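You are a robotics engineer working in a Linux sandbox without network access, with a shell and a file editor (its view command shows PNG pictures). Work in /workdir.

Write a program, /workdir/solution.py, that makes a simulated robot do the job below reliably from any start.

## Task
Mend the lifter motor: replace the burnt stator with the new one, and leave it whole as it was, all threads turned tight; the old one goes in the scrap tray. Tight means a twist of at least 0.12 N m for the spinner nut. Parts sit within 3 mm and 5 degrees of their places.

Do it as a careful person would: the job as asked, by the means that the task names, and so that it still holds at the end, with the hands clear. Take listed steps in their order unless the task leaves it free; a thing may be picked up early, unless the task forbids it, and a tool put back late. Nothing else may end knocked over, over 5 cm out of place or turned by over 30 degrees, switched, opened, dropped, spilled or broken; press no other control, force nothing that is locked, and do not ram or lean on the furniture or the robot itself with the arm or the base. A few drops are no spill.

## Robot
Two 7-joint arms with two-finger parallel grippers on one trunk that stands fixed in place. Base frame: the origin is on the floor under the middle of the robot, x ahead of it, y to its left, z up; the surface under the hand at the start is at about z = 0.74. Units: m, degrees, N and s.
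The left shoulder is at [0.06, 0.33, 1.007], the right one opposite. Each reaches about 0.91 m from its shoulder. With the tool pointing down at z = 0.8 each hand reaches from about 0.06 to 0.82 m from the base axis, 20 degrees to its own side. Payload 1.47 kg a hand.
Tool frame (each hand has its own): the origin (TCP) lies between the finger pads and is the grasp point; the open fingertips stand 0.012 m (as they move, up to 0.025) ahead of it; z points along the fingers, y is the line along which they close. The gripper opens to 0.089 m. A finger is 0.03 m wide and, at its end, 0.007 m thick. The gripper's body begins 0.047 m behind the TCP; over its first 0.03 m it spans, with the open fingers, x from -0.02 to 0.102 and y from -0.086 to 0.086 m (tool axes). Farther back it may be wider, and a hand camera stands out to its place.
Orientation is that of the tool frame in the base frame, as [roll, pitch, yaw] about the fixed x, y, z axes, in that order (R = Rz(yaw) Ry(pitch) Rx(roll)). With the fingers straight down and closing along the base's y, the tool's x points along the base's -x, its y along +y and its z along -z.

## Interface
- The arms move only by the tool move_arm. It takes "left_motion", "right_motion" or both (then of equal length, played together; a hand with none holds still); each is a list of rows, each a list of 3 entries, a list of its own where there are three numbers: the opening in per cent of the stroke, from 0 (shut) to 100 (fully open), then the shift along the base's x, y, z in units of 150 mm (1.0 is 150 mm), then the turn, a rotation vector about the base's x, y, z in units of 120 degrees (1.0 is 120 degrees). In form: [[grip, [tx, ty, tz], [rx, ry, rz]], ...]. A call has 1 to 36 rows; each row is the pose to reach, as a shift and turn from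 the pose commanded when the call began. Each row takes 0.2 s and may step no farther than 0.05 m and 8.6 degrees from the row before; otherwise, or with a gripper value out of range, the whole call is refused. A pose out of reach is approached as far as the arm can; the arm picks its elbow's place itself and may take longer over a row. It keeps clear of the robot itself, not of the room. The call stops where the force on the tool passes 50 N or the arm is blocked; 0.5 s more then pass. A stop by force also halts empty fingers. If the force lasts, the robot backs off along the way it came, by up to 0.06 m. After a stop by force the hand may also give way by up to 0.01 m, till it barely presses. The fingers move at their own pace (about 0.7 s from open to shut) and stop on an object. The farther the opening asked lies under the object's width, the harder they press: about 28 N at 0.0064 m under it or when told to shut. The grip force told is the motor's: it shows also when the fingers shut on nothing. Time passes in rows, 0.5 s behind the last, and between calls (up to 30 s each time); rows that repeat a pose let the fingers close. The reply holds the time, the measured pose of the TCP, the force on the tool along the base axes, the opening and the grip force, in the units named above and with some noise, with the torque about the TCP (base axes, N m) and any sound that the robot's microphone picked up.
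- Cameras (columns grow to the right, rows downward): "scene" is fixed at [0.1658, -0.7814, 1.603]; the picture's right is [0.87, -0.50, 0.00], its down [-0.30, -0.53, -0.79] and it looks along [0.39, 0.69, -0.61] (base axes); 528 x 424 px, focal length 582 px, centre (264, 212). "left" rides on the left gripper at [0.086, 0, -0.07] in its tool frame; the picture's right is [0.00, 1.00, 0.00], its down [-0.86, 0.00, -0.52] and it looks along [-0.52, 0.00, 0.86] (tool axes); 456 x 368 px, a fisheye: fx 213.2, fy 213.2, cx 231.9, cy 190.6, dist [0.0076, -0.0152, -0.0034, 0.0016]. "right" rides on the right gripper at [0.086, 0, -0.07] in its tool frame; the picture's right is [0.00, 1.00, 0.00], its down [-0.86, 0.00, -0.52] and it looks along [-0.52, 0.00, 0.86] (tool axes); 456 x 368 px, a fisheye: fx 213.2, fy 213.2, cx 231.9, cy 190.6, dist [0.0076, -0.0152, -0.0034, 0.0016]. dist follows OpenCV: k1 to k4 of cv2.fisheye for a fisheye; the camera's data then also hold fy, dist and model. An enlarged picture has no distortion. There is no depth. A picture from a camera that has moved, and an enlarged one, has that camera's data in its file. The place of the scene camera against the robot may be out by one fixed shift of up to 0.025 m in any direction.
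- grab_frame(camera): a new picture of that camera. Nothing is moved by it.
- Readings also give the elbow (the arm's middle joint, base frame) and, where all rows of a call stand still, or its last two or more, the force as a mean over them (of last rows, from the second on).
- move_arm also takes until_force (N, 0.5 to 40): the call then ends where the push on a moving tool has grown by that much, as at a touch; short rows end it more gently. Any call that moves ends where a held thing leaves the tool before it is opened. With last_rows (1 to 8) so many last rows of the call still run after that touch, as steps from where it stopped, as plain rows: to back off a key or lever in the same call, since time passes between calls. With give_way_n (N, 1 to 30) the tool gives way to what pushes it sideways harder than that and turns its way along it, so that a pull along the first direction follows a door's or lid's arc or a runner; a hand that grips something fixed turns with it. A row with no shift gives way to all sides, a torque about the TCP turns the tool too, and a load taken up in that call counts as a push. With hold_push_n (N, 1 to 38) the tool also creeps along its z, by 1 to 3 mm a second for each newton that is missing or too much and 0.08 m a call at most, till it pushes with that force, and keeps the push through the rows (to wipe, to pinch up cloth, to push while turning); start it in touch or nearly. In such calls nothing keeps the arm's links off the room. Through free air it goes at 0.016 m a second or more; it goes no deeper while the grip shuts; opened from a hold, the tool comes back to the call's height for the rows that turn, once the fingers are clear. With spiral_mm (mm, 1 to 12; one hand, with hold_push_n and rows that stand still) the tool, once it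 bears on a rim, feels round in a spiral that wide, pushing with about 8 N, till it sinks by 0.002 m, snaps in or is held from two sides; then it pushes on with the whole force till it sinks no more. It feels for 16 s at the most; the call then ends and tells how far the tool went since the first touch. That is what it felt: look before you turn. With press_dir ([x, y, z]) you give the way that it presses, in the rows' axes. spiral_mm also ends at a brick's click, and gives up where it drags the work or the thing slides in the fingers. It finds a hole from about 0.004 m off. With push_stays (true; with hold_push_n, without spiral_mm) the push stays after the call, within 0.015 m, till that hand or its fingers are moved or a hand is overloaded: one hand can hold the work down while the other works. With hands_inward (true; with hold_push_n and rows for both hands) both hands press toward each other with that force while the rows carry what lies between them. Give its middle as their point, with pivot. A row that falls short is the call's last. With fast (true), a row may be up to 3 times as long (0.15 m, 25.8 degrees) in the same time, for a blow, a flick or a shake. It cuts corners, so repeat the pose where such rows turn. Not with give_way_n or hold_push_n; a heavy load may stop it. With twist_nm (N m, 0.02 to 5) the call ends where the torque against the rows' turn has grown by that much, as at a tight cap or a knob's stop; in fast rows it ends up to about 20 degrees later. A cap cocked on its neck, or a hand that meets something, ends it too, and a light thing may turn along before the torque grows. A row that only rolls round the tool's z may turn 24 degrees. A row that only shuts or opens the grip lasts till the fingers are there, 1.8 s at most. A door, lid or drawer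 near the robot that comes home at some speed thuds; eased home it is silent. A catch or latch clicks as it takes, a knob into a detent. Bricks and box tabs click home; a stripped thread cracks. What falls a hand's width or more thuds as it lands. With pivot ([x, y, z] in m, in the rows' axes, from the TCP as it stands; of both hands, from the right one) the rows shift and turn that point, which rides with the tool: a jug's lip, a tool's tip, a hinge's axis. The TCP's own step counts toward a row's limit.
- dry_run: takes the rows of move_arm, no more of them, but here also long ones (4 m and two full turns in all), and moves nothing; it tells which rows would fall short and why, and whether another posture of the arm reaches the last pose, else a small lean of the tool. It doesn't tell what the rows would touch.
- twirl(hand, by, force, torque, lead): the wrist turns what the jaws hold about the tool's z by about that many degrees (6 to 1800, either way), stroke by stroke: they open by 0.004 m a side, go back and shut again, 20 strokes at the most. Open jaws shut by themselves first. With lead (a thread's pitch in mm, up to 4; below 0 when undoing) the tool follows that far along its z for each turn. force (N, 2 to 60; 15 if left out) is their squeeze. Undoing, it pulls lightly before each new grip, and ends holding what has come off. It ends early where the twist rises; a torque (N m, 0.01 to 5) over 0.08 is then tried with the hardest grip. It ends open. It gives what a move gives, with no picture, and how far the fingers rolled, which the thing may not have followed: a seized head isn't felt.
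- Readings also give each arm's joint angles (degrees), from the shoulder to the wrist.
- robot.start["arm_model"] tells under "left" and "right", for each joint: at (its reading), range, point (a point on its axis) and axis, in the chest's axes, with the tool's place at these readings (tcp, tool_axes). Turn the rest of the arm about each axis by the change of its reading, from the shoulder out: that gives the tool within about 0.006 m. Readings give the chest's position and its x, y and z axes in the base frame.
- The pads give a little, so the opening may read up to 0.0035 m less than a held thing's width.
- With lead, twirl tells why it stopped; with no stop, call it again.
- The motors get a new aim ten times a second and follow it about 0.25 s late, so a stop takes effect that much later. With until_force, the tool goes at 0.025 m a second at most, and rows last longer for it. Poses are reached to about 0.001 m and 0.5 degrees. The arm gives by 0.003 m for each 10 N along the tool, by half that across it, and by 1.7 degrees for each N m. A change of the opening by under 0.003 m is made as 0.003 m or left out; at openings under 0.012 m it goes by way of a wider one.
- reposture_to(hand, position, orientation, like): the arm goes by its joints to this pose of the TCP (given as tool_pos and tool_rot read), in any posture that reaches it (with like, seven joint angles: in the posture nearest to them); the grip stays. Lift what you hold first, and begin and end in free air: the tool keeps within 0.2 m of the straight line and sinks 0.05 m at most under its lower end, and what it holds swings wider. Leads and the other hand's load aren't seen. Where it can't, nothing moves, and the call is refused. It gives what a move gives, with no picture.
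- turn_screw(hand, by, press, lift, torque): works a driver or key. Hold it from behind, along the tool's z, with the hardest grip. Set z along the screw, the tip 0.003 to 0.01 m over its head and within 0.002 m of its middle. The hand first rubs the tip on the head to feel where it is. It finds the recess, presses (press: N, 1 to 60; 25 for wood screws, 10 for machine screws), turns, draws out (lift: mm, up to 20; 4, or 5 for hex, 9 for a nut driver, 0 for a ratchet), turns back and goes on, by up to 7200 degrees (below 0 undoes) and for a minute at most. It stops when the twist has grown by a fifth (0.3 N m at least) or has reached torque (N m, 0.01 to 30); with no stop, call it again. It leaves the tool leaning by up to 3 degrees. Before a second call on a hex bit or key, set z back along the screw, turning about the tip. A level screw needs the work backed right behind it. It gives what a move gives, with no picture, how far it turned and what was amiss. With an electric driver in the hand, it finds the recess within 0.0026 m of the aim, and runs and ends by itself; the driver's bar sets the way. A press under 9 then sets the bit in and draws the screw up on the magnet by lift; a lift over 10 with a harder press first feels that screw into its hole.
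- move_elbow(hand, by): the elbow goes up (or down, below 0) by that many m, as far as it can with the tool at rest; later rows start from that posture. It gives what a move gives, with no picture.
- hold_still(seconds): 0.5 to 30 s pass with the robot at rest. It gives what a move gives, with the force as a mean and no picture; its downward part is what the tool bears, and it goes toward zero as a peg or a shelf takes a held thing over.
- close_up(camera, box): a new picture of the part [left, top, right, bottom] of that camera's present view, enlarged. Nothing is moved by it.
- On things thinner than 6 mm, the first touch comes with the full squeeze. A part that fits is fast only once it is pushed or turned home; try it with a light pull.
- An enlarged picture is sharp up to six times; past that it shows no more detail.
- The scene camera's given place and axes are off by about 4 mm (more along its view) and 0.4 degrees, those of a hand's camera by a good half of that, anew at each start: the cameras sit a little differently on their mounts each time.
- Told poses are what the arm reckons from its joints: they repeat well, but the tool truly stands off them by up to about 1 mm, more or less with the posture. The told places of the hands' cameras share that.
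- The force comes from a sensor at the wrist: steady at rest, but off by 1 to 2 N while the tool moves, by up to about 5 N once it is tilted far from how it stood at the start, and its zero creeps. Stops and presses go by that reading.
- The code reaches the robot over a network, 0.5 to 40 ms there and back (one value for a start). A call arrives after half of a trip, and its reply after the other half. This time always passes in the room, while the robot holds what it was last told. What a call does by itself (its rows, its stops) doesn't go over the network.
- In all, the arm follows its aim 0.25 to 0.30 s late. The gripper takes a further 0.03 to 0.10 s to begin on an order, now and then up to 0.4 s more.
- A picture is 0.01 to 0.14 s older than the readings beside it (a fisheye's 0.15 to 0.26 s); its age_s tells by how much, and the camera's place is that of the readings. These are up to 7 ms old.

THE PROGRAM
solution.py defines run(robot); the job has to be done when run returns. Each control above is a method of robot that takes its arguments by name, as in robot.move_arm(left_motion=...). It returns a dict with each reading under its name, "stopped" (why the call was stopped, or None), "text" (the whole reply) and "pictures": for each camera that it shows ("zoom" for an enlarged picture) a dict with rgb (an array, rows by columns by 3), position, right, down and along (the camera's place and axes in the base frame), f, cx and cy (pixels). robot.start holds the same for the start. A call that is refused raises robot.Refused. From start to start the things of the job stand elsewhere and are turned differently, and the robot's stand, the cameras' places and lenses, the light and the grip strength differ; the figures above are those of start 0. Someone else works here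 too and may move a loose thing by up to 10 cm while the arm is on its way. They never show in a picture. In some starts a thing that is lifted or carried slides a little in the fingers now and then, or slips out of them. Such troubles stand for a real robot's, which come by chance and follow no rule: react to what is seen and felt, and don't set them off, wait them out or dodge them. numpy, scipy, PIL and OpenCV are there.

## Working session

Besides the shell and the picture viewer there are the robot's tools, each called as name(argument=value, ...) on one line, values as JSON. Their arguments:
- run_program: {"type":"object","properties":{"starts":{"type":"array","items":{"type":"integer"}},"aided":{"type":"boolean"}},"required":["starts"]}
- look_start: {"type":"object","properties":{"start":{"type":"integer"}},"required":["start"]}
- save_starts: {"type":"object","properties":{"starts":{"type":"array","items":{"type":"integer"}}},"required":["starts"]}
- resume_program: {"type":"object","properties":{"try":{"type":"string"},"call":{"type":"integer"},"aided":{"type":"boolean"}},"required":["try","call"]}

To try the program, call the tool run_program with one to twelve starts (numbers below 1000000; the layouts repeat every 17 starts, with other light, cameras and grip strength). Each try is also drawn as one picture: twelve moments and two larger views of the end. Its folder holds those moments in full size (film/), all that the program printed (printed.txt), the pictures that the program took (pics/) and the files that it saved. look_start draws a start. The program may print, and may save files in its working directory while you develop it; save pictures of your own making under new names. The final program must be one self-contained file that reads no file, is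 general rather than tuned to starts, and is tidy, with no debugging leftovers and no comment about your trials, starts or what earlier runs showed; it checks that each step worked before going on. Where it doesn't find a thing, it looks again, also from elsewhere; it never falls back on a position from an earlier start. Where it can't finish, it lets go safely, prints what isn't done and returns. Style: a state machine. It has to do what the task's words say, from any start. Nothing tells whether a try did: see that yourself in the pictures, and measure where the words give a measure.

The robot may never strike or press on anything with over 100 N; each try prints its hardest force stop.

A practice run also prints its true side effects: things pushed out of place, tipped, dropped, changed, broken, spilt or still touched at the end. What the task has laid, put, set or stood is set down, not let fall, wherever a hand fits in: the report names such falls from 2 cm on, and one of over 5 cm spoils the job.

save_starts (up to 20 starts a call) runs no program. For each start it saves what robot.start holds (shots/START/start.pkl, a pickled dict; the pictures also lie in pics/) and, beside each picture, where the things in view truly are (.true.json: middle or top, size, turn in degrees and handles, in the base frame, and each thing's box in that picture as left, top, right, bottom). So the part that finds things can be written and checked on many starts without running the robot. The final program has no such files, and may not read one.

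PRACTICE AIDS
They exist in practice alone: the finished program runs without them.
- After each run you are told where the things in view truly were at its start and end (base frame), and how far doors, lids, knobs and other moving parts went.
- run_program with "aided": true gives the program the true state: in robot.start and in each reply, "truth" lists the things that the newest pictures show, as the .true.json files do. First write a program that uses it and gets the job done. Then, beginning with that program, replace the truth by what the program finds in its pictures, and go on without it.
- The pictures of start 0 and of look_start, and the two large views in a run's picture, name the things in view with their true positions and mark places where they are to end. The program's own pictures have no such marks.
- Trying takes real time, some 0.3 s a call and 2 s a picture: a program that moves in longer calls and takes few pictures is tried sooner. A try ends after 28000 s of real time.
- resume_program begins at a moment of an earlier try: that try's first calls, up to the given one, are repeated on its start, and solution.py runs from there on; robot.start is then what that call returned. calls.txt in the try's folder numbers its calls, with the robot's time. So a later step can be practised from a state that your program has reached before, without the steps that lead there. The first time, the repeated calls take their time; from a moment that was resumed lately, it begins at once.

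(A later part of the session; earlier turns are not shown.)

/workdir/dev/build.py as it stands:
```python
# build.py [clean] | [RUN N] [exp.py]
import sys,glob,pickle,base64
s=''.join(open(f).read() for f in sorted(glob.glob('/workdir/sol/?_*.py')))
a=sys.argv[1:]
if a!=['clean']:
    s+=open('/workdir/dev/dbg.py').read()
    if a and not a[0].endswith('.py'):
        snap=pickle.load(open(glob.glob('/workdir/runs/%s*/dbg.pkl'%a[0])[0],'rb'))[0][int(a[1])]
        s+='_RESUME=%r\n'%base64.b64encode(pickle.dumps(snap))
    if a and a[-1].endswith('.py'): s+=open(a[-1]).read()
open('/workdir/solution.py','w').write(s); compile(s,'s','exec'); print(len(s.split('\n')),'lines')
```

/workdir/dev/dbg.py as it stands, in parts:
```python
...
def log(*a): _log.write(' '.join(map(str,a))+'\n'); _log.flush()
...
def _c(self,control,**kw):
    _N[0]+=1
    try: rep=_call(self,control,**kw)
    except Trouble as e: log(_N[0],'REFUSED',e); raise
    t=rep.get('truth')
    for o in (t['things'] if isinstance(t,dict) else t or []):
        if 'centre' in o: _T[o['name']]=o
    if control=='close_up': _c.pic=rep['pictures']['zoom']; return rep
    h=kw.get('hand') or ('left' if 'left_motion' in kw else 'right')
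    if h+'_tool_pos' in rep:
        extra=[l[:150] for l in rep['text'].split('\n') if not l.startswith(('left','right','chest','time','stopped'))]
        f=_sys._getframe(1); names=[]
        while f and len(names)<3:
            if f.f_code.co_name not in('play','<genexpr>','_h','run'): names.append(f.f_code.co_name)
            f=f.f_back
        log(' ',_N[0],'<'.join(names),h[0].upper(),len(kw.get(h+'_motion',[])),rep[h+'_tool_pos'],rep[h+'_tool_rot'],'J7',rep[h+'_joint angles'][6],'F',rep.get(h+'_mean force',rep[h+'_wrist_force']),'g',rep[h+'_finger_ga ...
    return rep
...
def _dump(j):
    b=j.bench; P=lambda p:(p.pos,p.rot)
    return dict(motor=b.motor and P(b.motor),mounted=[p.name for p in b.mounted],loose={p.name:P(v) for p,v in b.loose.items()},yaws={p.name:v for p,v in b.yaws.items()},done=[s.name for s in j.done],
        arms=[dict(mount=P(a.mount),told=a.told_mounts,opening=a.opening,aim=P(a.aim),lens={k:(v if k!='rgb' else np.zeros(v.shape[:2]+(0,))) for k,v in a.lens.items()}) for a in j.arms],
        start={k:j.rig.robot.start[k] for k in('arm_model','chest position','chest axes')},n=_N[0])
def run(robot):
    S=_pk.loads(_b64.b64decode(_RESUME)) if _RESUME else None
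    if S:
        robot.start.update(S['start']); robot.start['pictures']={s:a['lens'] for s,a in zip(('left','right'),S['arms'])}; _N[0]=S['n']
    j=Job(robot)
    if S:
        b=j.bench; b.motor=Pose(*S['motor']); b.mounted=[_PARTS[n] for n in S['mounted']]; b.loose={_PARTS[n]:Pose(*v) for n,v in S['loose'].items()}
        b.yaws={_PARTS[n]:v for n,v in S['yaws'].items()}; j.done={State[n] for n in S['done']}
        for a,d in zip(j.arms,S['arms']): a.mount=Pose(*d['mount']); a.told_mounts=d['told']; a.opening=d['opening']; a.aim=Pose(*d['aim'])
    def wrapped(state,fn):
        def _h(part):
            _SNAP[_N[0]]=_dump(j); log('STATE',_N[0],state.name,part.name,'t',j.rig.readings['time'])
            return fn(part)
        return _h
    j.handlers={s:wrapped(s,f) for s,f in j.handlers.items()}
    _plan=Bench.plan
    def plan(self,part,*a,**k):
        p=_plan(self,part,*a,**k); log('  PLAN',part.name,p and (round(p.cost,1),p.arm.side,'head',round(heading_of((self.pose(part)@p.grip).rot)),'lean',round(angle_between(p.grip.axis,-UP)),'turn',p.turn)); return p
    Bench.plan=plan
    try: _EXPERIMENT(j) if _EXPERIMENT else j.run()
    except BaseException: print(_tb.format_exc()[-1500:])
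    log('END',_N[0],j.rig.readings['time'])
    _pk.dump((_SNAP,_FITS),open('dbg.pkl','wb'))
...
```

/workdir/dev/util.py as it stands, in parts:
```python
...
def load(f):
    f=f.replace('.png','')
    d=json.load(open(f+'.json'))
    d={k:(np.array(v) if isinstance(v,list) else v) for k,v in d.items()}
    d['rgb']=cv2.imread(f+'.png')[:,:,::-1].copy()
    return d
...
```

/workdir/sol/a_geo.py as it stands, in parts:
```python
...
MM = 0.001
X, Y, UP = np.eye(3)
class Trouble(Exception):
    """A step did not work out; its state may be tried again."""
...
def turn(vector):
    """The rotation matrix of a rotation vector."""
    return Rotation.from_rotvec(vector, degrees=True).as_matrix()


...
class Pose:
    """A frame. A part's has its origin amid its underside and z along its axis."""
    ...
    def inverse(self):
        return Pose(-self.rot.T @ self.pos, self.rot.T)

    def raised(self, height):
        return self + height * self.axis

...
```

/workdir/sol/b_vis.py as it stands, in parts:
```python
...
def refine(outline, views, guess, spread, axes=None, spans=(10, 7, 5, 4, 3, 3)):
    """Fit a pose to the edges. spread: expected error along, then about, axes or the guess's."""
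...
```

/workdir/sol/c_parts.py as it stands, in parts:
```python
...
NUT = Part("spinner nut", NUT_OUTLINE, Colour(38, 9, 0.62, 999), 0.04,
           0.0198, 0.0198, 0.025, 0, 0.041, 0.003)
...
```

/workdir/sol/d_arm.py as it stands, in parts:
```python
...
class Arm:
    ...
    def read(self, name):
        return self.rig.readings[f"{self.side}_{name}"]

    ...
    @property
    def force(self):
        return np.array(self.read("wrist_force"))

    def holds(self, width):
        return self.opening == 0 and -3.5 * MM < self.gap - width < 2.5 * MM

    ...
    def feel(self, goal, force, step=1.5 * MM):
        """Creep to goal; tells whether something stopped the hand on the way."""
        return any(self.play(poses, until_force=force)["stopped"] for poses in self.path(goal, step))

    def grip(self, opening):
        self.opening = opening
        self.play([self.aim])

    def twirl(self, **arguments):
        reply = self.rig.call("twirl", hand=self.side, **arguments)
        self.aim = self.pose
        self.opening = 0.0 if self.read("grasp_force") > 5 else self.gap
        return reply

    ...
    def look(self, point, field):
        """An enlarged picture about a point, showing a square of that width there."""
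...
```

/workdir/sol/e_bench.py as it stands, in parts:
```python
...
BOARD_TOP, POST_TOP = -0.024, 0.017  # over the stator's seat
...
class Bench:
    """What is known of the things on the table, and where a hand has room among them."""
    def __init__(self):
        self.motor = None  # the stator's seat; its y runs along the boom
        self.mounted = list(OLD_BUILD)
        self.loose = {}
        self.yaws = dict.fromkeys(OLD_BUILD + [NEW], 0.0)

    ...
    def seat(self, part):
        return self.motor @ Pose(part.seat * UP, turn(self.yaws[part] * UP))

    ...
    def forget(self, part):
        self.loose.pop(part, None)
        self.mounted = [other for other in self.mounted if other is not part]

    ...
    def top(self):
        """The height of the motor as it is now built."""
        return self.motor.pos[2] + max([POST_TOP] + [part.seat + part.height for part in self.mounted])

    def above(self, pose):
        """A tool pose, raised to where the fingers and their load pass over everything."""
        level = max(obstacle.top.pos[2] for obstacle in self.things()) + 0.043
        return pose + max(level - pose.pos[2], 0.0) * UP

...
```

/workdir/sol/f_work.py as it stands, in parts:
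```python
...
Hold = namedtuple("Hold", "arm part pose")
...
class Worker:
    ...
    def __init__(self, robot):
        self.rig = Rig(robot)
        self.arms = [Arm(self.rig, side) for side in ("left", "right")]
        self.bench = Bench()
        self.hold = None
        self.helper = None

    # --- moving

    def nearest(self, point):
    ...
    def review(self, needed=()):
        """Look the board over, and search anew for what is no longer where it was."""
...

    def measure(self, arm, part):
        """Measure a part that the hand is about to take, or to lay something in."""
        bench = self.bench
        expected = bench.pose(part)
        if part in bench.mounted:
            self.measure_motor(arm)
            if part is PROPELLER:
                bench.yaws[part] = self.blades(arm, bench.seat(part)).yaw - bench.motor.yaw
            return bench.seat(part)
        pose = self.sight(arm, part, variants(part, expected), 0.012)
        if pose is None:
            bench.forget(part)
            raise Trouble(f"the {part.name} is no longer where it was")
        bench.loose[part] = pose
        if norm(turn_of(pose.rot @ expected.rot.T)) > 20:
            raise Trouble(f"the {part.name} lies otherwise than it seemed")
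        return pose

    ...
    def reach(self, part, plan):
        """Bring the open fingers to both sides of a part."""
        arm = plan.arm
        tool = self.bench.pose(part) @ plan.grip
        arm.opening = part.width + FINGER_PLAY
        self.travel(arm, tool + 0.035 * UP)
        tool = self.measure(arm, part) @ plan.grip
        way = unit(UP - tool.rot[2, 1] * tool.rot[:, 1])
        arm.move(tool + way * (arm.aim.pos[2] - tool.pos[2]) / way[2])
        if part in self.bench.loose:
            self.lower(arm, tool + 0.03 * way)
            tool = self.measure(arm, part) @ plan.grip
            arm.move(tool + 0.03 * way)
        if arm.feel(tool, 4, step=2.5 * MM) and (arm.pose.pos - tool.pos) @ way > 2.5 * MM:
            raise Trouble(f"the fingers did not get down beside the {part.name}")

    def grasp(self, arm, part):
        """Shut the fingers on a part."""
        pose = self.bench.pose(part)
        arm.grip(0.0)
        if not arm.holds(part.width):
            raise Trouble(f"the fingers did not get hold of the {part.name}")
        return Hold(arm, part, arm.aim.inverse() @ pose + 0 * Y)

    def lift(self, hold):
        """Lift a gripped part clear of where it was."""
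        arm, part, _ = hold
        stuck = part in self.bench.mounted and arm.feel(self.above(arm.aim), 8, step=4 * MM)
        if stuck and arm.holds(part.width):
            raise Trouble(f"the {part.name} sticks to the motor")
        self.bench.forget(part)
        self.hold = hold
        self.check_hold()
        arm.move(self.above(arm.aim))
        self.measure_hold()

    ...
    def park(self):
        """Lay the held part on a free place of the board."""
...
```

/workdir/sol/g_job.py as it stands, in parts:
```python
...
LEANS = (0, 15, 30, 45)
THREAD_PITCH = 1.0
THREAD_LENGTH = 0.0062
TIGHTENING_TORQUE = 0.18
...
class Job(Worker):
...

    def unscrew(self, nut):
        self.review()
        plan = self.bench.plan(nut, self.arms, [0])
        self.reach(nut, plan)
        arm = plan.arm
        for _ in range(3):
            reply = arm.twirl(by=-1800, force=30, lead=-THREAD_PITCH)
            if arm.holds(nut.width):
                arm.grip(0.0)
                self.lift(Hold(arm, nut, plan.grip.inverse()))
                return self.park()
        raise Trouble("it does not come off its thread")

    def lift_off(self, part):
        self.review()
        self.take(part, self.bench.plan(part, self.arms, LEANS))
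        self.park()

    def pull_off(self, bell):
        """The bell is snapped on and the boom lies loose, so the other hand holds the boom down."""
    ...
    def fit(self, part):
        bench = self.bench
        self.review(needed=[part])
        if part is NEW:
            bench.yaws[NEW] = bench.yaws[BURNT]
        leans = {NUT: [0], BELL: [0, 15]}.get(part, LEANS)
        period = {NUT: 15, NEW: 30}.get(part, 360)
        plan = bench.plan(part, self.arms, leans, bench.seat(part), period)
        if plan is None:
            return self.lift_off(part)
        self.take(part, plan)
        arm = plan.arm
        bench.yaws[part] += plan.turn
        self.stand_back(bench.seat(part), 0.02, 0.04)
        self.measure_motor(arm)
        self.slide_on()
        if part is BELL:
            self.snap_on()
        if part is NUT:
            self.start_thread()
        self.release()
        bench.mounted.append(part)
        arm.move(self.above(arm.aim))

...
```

```bash
cd /workdir; python - <<'E'
import re
def sub(f,a,b):
    s=open('sol/'+f).read(); assert s.count(a)==1,(f,a,s.count(a)); open('sol/'+f,'w').write(s.replace(a,b))
sub('d_arm.py','''    def force(self):
        return np.array(self.read("wrist_force"))''','''    def load(self):
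        """The weight that hangs on the tool."""
        return -self.rig.readings.get(f"{self.side}_mean force", self.read("wrist_force"))[2]''')
sub('e_bench.py','''        self.yaws = dict''','''        self.slackness = 0.0  # of the nut: how far it stands over its seat
        self.yaws = dict''')
sub('e_bench.py','''        return self.motor @ Pose(part.seat * UP, turn(self.yaws[part] * UP))''','''        height = part.seat + (self.slackness if part is NUT else 0.0)
        return self.motor @ Pose(height * UP, turn(self.yaws[part] * UP))''')
sub('e_bench.py','''        return self.motor.pos[2] + max([POST_TOP] + [part.seat + part.height for part in self.mounted])''','''        return max([self.motor.pos[2] + POST_TOP]
                   + [self.seat(part).pos[2] + part.height for part in self.mounted])''')
sub('f_work.py','''            return bench.seat(part)
        pose = self.sight''','''            if part is NUT:
                self.measure_nut(arm)
            return bench.seat(part)
        pose = self.sight''')
sub('f_work.py','''    def measure(self, arm, part):''','''    def measure_nut(self, arm):
        """Measure how far the nut stands over its seat."""
        seat = self.bench.motor.raised(NUT.seat)
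        view = arm.look(seat.raised(0.015).pos, 0.06)
        spread = np.array([0.0002, 0.0002, 0.003, 0, 0, 0])
        pose, support = max((refine(NUT.outline, [view], seat.raised(height), spread)
                             for height in np.arange(0, 10, 1.5) * MM), key=lambda fit: fit.support)
        if support < 0.5:
            self.bench.forget(NUT)
            raise Trouble("the nut is not on the shaft")
        self.bench.slackness = pose.pos[2] - seat.pos[2]

    def measure(self, arm, part):''')
sub('f_work.py','''        stuck = part in self.bench.mounted and arm.feel(self.above(arm.aim), 8, step=4 * MM)
        if stuck and arm.holds(part.width):
            raise Trouble(f"the {part.name} sticks to the motor")
''','''        start = arm.aim
        if part in self.bench.mounted:
            stopped = arm.feel(self.above(start), 8, step=4 * MM)
            if arm.holds(part.width) and (stopped or arm.load - self.tare > 1.2):
                arm.feel(start + -0.01 * UP, 4)
                raise Trouble(f"the motor came up with the {part.name}")
''')
sub('f_work.py','''        tool = self.measure(arm, part) @ plan.grip
        way =''','''        self.tare = arm.load
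        tool = self.measure(arm, part) @ plan.grip
        way =''')
sub('f_work.py','''        self.helper = None

''','''        self.helper = None
        self.tare = 0.0

''')
sub('f_work.py','''arm.aim.inverse() @ pose + 0 * Y)''','''arm.aim.inverse() @ pose)''')
s=open('sol/g_job.py').read()
a=s.index('    def unscrew'); b=s.index('    def lift_off')
s=s[:a]+'''    def unscrew(self, nut):
        """Twirling with lead pulls at the nut, which can lift the boom: that is for the last turn."""
        bench = self.bench
        self.review()
        for _ in range(5):
            plan = bench.plan(nut, self.arms, [0])
            self.reach(nut, plan)
            arm, turns = plan.arm, (THREAD_LENGTH - bench.slackness) / THREAD_PITCH
            if turns > 1.6:
                arm.twirl(by=-360 * min(turns - 0.9, 5), force=30, torque=0.6)
                continue
            arm.twirl(by=-900, force=30, lead=-THREAD_PITCH / MM)
            if arm.holds(nut.width):
                arm.grip(0.0)
                self.lift(Hold(arm, nut, plan.grip.inverse()))
                return self.park()
        raise Trouble("it does not come off its thread")

'''+s[b:]
s=s.replace("THREAD_PITCH = 1.0\n","THREAD_PITCH = 0.001\n")
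s=s.replace('''        leans = {NUT: [0]''','''        bench.slackness = THREAD_LENGTH
        leans = {NUT: [0]''')
open('sol/g_job.py','w').write(s)
s=open('dev/dbg.py').read()
s=s.replace("n=_N[0])\ndef run","n=_N[0],slack=b.slackness)\ndef run").replace("j.done={State","b.slackness=S['slack']; j.done={State")
s=s.replace("f.f_code.co_name not in('play',","f.f_code.co_name not in('<module>','play',")
s=s.replace("    _plan=Bench.plan","""    _mn=j.measure_nut
    def mn(arm): _mn(arm); log('  NUT slack %.1f true'%(j.bench.slackness/MM),_T.get('spinner nut',{}).get('foot_top_z'))
    j.measure_nut=mn
    _plan=Bench.plan""")
open('dev/dbg.py','w').write(s)
E
python dev/build.py
```

```text
1364 lines
```

run_program(starts=[6], aided=true)

```text
start 6: the program ran to its end; ended at 593 s after 261 calls; force stops 0; side effects: mt nut is still touched; picture: runs/017_start6/film.png
truly, at the start (base frame, m): new stator middle [0.723, 0.141, 0.761], turned 149.0 degrees; lifter propeller middle [0.64, 0.13, 0.808], turned -90.0 degrees; propeller washer middle [0.64, 0.13, 0.816], turned -90.0 degrees; motor bell middle [0.64, 0.13, 0.804], turned -90.0 degrees; spinner nut middle [0.64, 0.13, 0.832], turned -90.0 degrees; burnt stator middle [0.64, 0.13, 0.785], turned -90.0 degrees; scrap tray top [0.67, -0.109, 0.753], turned 133.0 degrees; motor boom middle [0.64, 0.195, 0.774], turned -90.0 degrees; motor repair board middle [0.64, 0.13, 0.755], turned -90.0 degrees; scrap tray middle [0.67, -0.111, 0.761], turned 133.0 degrees
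truly, at the end (base frame, m): new stator middle [0.641, 0.13, 0.785], turned 120.0 degrees; lifter propeller middle [0.64, 0.13, 0.809], turned -89.0 degrees; propeller washer middle [0.64, 0.13, 0.817], turned -80.0 degrees; motor bell middle [0.64, 0.13, 0.805], turned -89.0 degrees; spinner nut middle [0.64, 0.13, 0.839], turned -64.0 degrees; burnt stator middle [0.671, -0.112, 0.76], turned -78.0 degrees; scrap tray top [0.67, -0.11, 0.753], turned 133.0 degrees; motor boom middle [0.641, 0.195, 0.774], turned -90.0 degrees; motor repair board middle [0.64, 0.13, 0.755], turned -90.0 degrees; orange crew t-shirt middle [0.398, -0.45, 0.77], its own corners (two of the hem, then the upper outer ends) [[0.321, -0.429, 0.742], [0.387, -0.479, 0.745], [0.386, -0.536, 0.741], [0.343, -0.361, 0.741]], the middle of its top edge [0.497, -0.475, 0.749], 18% lying open; scrap tray middle [0.67, -0.111, 0.761], turned 133.0 degrees; motor repair leaflet middle [0.912, 0.122, 0.873], turned -89.0 degrees
Setback while trying to fit the bell: the left arm fell short of its goal.
Setback while trying to fit the spinner nut: the spinner nut sits badly in the fingers.
Traceback (most recent call last):
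  File "solution.py", line 1359, in run
    try: _EXPERIMENT(j) if _EXPERIMENT else j.run()
                                            ~~~~~^^
  File "solution.py", line 1115, in run
    self.handlers[state](part)
    ~~~~~~~~~~~~~~~~~~~~^^^^^^
  File "solution.py", line 1349, in _h
    return fn(part)
  File "solution.py", line 1246, in fit
    self.start_thread()
    ~~~~~~~~~~~~~~~~~^^
  File "solution.py", line 1279, in start_thread
    raise SystemExit
SystemExit
```

```bash
cd /workdir; cat > dev/lg.sh <<'E'
#!/bin/bash
# lg.sh RUN [from] [to] [pattern to drop]
f=$(ls -d /workdir/runs/$1* | head -1)/log.txt
awk -v a=${2:-0} -v b=${3:-99999} '{ if ($1+0>0) n=$1+0; else if ($1=="STATE") n=$2+0; if (n>=a && n<=b) print }' $f | grep -v -E "${4:-move<travel}" | sed -e 's/np.float64//g; s/STOP stopped in row \([0-9]*\) ([a-z]* hand): the force on the tool changed.*\(\[.*\]\)$/TOUCH\1 \2/; s/STOP stopped in row \([0-9]*\) ([a-z]* hand): the force on the tool changed.*/TOUCH\1/; s/until_force/uf/; s/true tilt/tt/; s/  */ /g' | cut -c1-${W:-210}
E
chmod +x dev/lg.sh; dev/lg.sh 017 20 140
```

```text
 21 FIT sight new stator 0.95 [0.7235 0.1408 0.7518] tilt 1.0 yaw -180.0 moved [-2.2 0.4 -2. ] err [ 0.6 -0.3 -2.2] tt 0 yaw 149.0
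STATE 21 UNSCREW spinner nut t 24.9
 PLAN spinner nut ((20.4), 'left', 'head', -15, 'lean', 0, 'turn', (0.0))
 24 FIT measure_motor bell 0.42 [0.6398 0.13 0.781 ] tilt 0.2 yaw -0.0 moved [-0.2 0.2 0.1] err [-0.2 -0. -0. ] tt 0 yaw -90.0
 NUT slack 0.5 true [0.819, 0.844]
 26 move<reach<unscrew L 4 [0.6394, 0.1299, 0.887] [179.8, 0.2, -15.3] J7 23.5 F [0.0, -0.06, -0.02] g 0.0328 
 27 feel<reach<unscrew L 19 [0.6402, 0.13, 0.8474] [179.8, 0.2, -15.3] J7 25.0 F [0.0, -0.04, -0.07] g 0.0328 {'uf': 4} 
 28 twirl<unscrew<_run_code L 0 [0.6404, 0.1286, 0.8485] [-179.6, -0.2, 115.2] J7 158.7 F [-0.03, 0.04, 0.17] g 0.0297 {'by': (-1744.463170324978), 'force': 30, 'torque': 0.6} ['fingers rolled: -1030.0', 'strok
 PLAN spinner nut ((20.4), 'left', 'head', -15, 'lean', 0, 'turn', (0.0))
 31 FIT measure_motor bell 0.40 [0.6396 0.1295 0.7805] tilt 0.0 yaw -0.0 moved [-0.2 -0.5 -0.5] err [-0.4 -0.5 -0.5] tt 0 yaw -90.0
 NUT slack 3.4 true [0.822, 0.847]
 33 move<reach<unscrew L 4 [0.64, 0.1294, 0.8875] [-179.9, 0.0, -15.1] J7 34.1 F [0.06, -0.24, 0.05] g 0.0328 
 34 feel<reach<unscrew L 19 [0.6395, 0.1297, 0.8508] [-179.9, 0.0, -15.1] J7 35.2 F [-0.03, -0.17, 0.0] g 0.0328 {'uf': 4} 
 35 twirl<unscrew<_run_code L 0 [0.6406, 0.1282, 0.8527] [180.0, 0.9, -58.3] J7 -7.1 F [0.03, -0.17, 0.03] g 0.0308 {'by': (-676.548841911321), 'force': 30, 'torque': 0.6} ['fingers rolled: -676.0', 'strokes: 6
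 PLAN spinner nut ((20.4), 'left', 'head', -15, 'lean', 0, 'turn', (0.0))
 38 FIT measure_motor bell 0.41 [0.6394 0.1297 0.7811] tilt 0.0 yaw -0.2 moved [-0.2 0.2 0.6] err [-0.6 -0.3 0.1] tt 0 yaw -90.0
 NUT slack 5.0 true [0.824, 0.849]
 40 feel<reach<unscrew L 19 [0.6393, 0.13, 0.8522] [179.7, 0.2, -15.1] J7 34.7 F [-0.05, -0.13, 0.05] g 0.0336 {'uf': 4} 
 41 twirl<unscrew<_run_code L 0 [0.6399, 0.1301, 0.8588] [180.0, 0.0, 115.0] J7 158.8 F [0.1, 0.0, -0.3] g 0.0196 {'by': -900, 'force': 30, 'lead': -1.0} STOP it has come off its thread and is still held ['fing
 42 grip<unscrew<_run_code L 4 [0.6398, 0.1301, 0.8587] [180.0, 0.0, 115.0] J7 158.8 F [-0.07, -0.16, -0.22] g 0.0196 
 43 feel<lift<unscrew L 12 [0.6399, 0.1305, 0.8924] [180.0, 0.0, 115.0] J7 157.6 F [-0.15, -0.17, -0.25] g 0.0196 {'uf': 8} 
 44 FIT measure_hold spinner nut 0.52 [0.6393 0.1307 0.8646] tilt 1.6 yaw 130.0 moved [-0.7 1. -0.1] err [-0.5 -0.7 1.1] tt 0 yaw -56.0
 46 feel<lower<set_down L 20 [0.5596, 0.0591, 0.8045] [180.0, 1.6, 90.0] J7 149.0 F [-0.02, -0.16, -0.15] g 0.0196 {'uf': 6} 
 47 FIT measure_hold spinner nut 0.51 [0.5596 0.0587 0.7763] tilt 0.6 yaw 105.0 moved [-0.1 -0.3 -0.1] err [-0.4 -0.1 0.8] tt 2 yaw -81.0
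 48 feel<set_down<park L 25 [0.5603, 0.0596, 0.7828] [179.8, 1.1, 90.0] J7 150.0 F [-0.3, -0.5, 0.2] g 0.0196 {'uf': 3} TOUCH17
 49 grip<release<set_down L 4 [0.5599, 0.0589, 0.7829] [179.9, 1.1, 90.0] J7 150.1 F [-0.06, -0.13, 0.07] g 0.0328 
 50 move<set_down<park L 6 [0.5593, 0.0598, 0.8704] [179.8, 1.1, 90.0] J7 146.5 F [-0.17, -0.17, 0.11] g 0.0328 
STATE 50 LIFT_OFF washer t 219.2
 PLAN washer ((13.9), 'left', 'head', -15, 'lean', 0, 'turn', (0.0))
 54 FIT measure_motor bell 0.52 [0.6394 0.1302 0.7806] tilt 0.1 yaw 0.0 moved [ 0. 0.6 -0.5] err [-0.6 0.2 -0.4] tt 0 yaw -90.0
 55 move<reach<take L 4 [0.6398, 0.1305, 0.8739] [179.9, 0.0, -15.2] J7 34.4 F [0.02, -0.18, 0.03] g 0.0353 
 56 feel<reach<take L 18 [0.6389, 0.1296, 0.8386] [179.9, 0.0, -15.3] J7 35.5 F [0.05, -0.16, 0.05] g 0.0353 {'uf': 4} 
 57 grip<grasp<take L 4 [0.6389, 0.1296, 0.8386] [179.9, 0.0, -15.3] J7 35.5 F [0.04, -0.16, 0.07] g 0.0213 
 58 feel<lift<take L 11 [0.6391, 0.1304, 0.8697] [179.9, 0.0, -15.2] J7 34.6 F [-0.01, -0.13, -0.01] g 0.0213 {'uf': 8} 
 59 FIT measure_hold washer 0.74 [0.6389 0.1305 0.8437] tilt 0.6 yaw -0.2 moved [-0.2 -0.1 -0.3] err [-1.1 -0.5 -0.3] tt 0 yaw -89.0
 61 feel<lower<set_down L 20 [0.5789, 0.0006, 0.8019] [180.0, -0.5, -29.9] J7 35.4 F [-0.05, -0.24, 0.05] g 0.0213 {'uf': 6} 
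 62 FIT measure_hold washer 0.78 [0.5792 0.0005 0.7758] tilt 0.2 yaw -14.9 moved [-0.1 -0. -0. ] err [-0.8 0.5 -0.2] tt 0 yaw -104.0
 63 feel<set_down<park L 25 [0.5795, 0.0005, 0.7794] [180.0, -0.5, -30.0] J7 35.8 F [-0.3, 0.0, 0.5] g 0.0204 {'uf': 3} TOUCH18
 64 grip<release<set_down L 4 [0.5795, 0.0005, 0.7795] [180.0, -0.5, -30.0] J7 35.8 F [-0.06, -0.28, 0.24] g 0.0347 
 65 move<set_down<park L 6 [0.5785, 0.0009, 0.8695] [180.0, -0.5, -29.9] J7 33.5 F [-0.2, -0.09, 0.23] g 0.0347 
STATE 65 LIFT_OFF propeller t 251.1
 PLAN propeller ((32.5), 'left', 'head', 269, 'lean', 0, 'turn', (0.0))
 69 FIT measure_motor bell 0.63 [0.6402 0.13 0.7806] tilt 0.2 yaw 0.1 moved [ 0.7 -0.2 0. ] err [ 0.2 -0. -0.4] tt 0 yaw -90.0
 71 move<reach<take L 4 [0.6397, 0.1299, 0.8697] [-179.9, 0.3, -90.8] J7 -38.9 F [-0.11, -0.21, 0.06] g 0.0311 
 72 feel<reach<take L 20 [0.64, 0.1296, 0.8297] [-179.9, 0.3, -90.8] J7 -38.0 F [0.04, -0.28, 0.17] g 0.0311 {'uf': 4} 
 73 grip<grasp<take L 4 [0.6401, 0.1296, 0.8297] [-179.9, 0.3, -90.8] J7 -38.0 F [0.02, -0.28, 0.18] g 0.0179 
 74 feel<lift<take L 13 [0.6401, 0.1299, 0.8694] [-179.9, 0.3, -90.8] J7 -38.8 F [-0.12, -0.18, -0.13] g 0.0179 {'uf': 8} 
 75 FIT measure_hold propeller 0.73 [0.6406 0.1298 0.843 ] tilt 1.1 yaw 89.2 moved [-0.2 -0.6 0.3] err [ 0.6 -0.3 0. ] tt 0 yaw -89.0
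 77 feel<lower<set_down L 20 [0.6805, 0.0704, 0.8025] [-179.8, -0.5, -90.1] J7 -40.7 F [-0.08, -0.23, 0.1] g 0.0179 {'uf': 6} 
 78 FIT measure_hold propeller 0.75 [0.6808 0.0699 0.7759] tilt 0.5 yaw 89.9 moved [0. 0.2 0.1] err [-0.2 -1.2 -0.1] tt 1 yaw -89.0
 79 feel<set_down<park L 25 [0.6809, 0.0707, 0.7808] [-179.8, -0.5, -90.1] J7 -40.4 F [0.0, -0.1, 0.6] g 0.0179 {'uf': 3} TOUCH17
 80 grip<release<set_down L 4 [0.6809, 0.0708, 0.7808] [-179.8, -0.5, -90.1] J7 -40.4 F [0.0, -0.1, 0.3] g 0.0308 
 81 move<set_down<park L 6 [0.6802, 0.0704, 0.8698] [-179.8, -0.5, -90.1] J7 -42.3 F [-0.24, -0.05, 0.37] g 0.0308 
STATE 81 PULL_OFF bell t 282.1
 85 FIT measure_motor bell 0.82 [0.6391 0.1289 0.7804] tilt 0.1 yaw 0.0 moved [-1.1 -1.2 -0.2] err [-0.9 -1.2 -0.6] tt 0 yaw -90.0
 86 grip<pull_off<_run_code L 4 [0.6404, 0.2145, 0.8694] [150.1, 0.3, -0.2] J7 32.0 F [-0.38, -0.33, 0.58] g 0.0 
 87 move<pull_off<_run_code L 4 [0.6394, 0.2126, 0.8694] [150.1, 0.3, -0.2] J7 32.2 F [-0.43, -0.42, 0.57] g 0.0 
 88 feel<lower<pull_off L 20 [0.6394, 0.2129, 0.8043] [150.0, 0.3, -0.2] J7 31.3 F [-0.38, -0.36, 0.48] g 0.0 {'uf': 6} 
 89 feel<pull_off<_run_code L 13 [0.6398, 0.2133, 0.7952] [150.0, 0.3, -0.2] J7 31.0 F [-0.4, -0.2, 1.4] g 0.0 {'uf': 4} TOUCH10
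 90 move<pull_off<_run_code L 4 [0.64, 0.2134, 0.7951] [150.0, 0.2, -0.2] J7 31.0 F [-1.11, 0.18, 3.86] g 0.0 
 PLAN bell ((56.4), 'right', 'head', 45, 'lean', 45, 'turn', (0.0))
 92 FIT measure_motor bell 1.00 [0.6392 0.1314 0.7801] tilt 0.2 yaw 0.1 moved [ 0.1 2.6 -0.3] err [-0.8 1.4 -0.9] tt 0 yaw -90.0
 93 move<reach<pull_off R 4 [0.6333, 0.1255, 0.8695] [179.9, -45.0, 44.9] J7 6.4 F [0.77, -2.11, -0.02] g 0.0549 
 94 feel<reach<pull_off R 26 [0.6333, 0.1255, 0.813] [179.9, -45.0, 44.9] J7 6.6 F [0.93, -2.11, 0.35] g 0.0549 {'uf': 4} 
 95 grip<grasp<pull_off R 4 [0.6336, 0.1251, 0.8132] [179.9, -45.0, 44.9] J7 6.6 F [-0.25, -3.77, 1.53] g 0.042 
 96 feel<pull_off<_run_code R 17 [0.6338, 0.1258, 0.8288] [179.9, -45.0, 44.9] J7 6.6 F [0.76, -2.03, -0.41] g 0.042 {'uf': 35} ['heard: pop']
 97 feel<lift<pull_off R 14 [0.6331, 0.1255, 0.8693] [179.9, -45.1, 44.9] J7 6.1 F [0.94, -2.09, -0.29] g 0.042 {'uf': 8} 
 98 FIT measure_hold bell 0.92 [0.6388 0.1312 0.836 ] tilt 2.5 yaw -0.2 moved [-0.4 -0.4 -0.7] err [-0.5 1. -1. ] tt 3 yaw -90.0
 99 move<pull_off<_run_code L 5 [0.6396, 0.2487, 0.8525] [150.0, 0.3, -0.2] J7 28.5 F [-0.8, -0.2, 0.79] g 0.0 
 102 feel<lower<set_down R 11 [0.5552, 0.2737, 0.8079] [-179.8, -47.6, 59.7] J7 1.6 F [0.72, -2.45, -0.07] g 0.042 {'uf': 6} 
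 103 FIT measure_hold bell 0.89 [0.5598 0.2819 0.775 ] tilt 0.2 yaw 14.8 moved [ 0. -0. -0.] err [-0.1 0.9 -1. ] tt 0 yaw -75.0
 104 feel<set_down<park R 25 [0.5552, 0.274, 0.7863] [-179.8, -47.6, 59.7] J7 1.4 F [0.7, -2.4, 0.8] g 0.042 {'uf': 3} STOP stopped in row 18 (right hand): the force on the tool change 
 105 grip<release<set_down R 4 [0.5552, 0.2741, 0.7863] [-179.8, -47.6, 59.7] J7 1.4 F [0.53, -2.51, 0.48] g 0.0552 
 106 move<set_down<park R 5 [0.5546, 0.2742, 0.8426] [-179.8, -47.6, 59.7] J7 1.4 F [0.54, -2.31, 0.36] g 0.0552 
STATE 106 SCRAP burnt stator t 337.3
 PLAN burnt stator ((50.7), 'right', 'head', 30, 'lean', 15, 'turn', (-120.0))
 112 FIT measure_motor burnt stator 0.73 [0.6403 0.1318 0.7776] tilt 0.2 yaw -0.1 moved [1.1 0.3 0.5] err [ 0.3 0.8 -0.4] tt 0 yaw -90.0
 113 move<reach<take R 4 [0.6385, 0.1307, 0.8422] [179.6, -15.0, 30.2] J7 15.4 F [0.53, -1.53, -0.33] g 0.0473 
 114 feel<reach<take R 17 [0.6383, 0.1302, 0.8075] [179.6, -15.0, 30.2] J7 15.9 F [0.47, -1.42, -0.16] g 0.0473 {'uf': 4} 
 115 grip<grasp<take R 4 [0.6381, 0.1299, 0.8085] [179.6, -15.0, 30.2] J7 15.9 F [0.62, -1.35, 0.08] g 0.0347 
 116 feel<lift<take R 12 [0.6384, 0.1302, 0.8423] [179.6, -15.0, 30.2] J7 15.3 F [0.4, -1.58, -0.65] g 0.0347 {'uf': 8} 
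 117 FIT measure_hold burnt stator 0.65 [0.6399 0.1309 0.8107] tilt 0.8 yaw 0.1 moved [-0.9 -0.6 -1.2] err [-1. 1. -1.3] tt 0 yaw -90.0
 119 FIT sight scrap tray 0.66 [ 0.67 -0.1076 0.7483] tilt 9.3 yaw 132.4 moved [-1.2 3.3 -0.1] err [ 0.1 1.5 -0.9] tt 9 yaw 133.0
 121 feel<lower<set_down R 13 [0.6687, -0.1148, 0.8049] [-172.4, -21.7, 39.7] J7 -31.7 F [0.5, -1.82, -0.28] g 0.0347 {'uf': 6} 
 122 FIT measure_hold burnt stator 0.80 [ 0.6703 -0.108 0.7746] tilt 9.7 yaw 12.1 moved [0.3 0.3 0.4] err [-0.7 0.8 -0.5] tt 10 yaw -78.0
 123 feel<set_down<scrap R 25 [0.6689, -0.115, 0.7831] [-172.6, -21.2, 39.8] J7 -31.6 F [0.7, -1.9, 0.5] g 0.0347 {'uf': 3} STOP stopped in row 17 (right hand): the force on the tool change 
 124 grip<release<set_down R 4 [0.6689, -0.115, 0.7831] [-172.6, -21.2, 39.8] J7 -31.6 F [0.53, -1.79, 0.27] g 0.0476 
 125 move<set_down<scrap R 5 [0.6689, -0.1142, 0.8427] [-172.6, -21.2, 39.8] J7 -30.6 F [0.2, -1.85, 0.2] g 0.0476 
STATE 125 FIT new stator t 375.7
 PLAN new stator ((13.3), 'left', 'head', -1, 'lean', 15, 'turn', (150.0))
 130 FIT sight new stator 0.87 [0.7229 0.1409 0.7532] tilt 0.1 yaw 179.0 moved [-0.6 0.2 1.4] err [-0.1 -0.1 -0.8] tt 0 yaw 149.0
 131 move<reach<take L 4 [0.7205, 0.1406, 0.8426] [-179.8, -15.1, -0.7] J7 48.9 F [-0.45, 0.07, -0.02] g 0.0484 
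 132 feel<lower<reach L 11 [0.7203, 0.1409, 0.8133] [-179.8, -15.1, -0.7] J7 50.2 F [-0.47, 0.0, 0.1] g 0.0484 {'uf': 6} 
 133 FIT sight new stator 0.85 [0.7229 0.1407 0.7537] tilt 0.1 yaw 179.2 moved [-0. -0.2 0.5] err [-0.1 -0.3 -0.3] tt 0 yaw 149.0
 134 move<reach<take L 4 [0.7203, 0.141, 0.8144] [-179.8, -15.1, -0.7] J7 50.2 F [-0.47, -0.07, 0.16] g 0.0484 
 135 feel<reach<take L 16 [0.7203, 0.1409, 0.7835] [-179.8, -15.1, -0.7] J7 51.4 F [-0.44, -0.11, 0.17] g 0.0479 {'uf': 4} 
 136 grip<grasp<take L 4 [0.7203, 0.1408, 0.7837] [-179.8, -15.1, -0.7] J7 51.4 F [-0.64, -0.02, 0.19] g 0.0347 
 137 move<lift<take L 5 [0.7205, 0.1407, 0.8421] [-179.9, -15.1, -0.7] J7 49.0 F [-0.6, 0.01, -0.18] g 0.0347 
 138 FIT measure_hold new stator 0.80 [0.7226 0.1408 0.8119] tilt 0.2 yaw 179.3 moved [-0.2 0.1 0.2] err [-0.4 -0.2 -0.1] tt 0 yaw 149.0
 140 FIT measure_motor post 0.98 [0.6405 0.1299 0.7779] tilt 0.1 yaw -0.1 moved [ 0.2 -1.8 0.3] 
```

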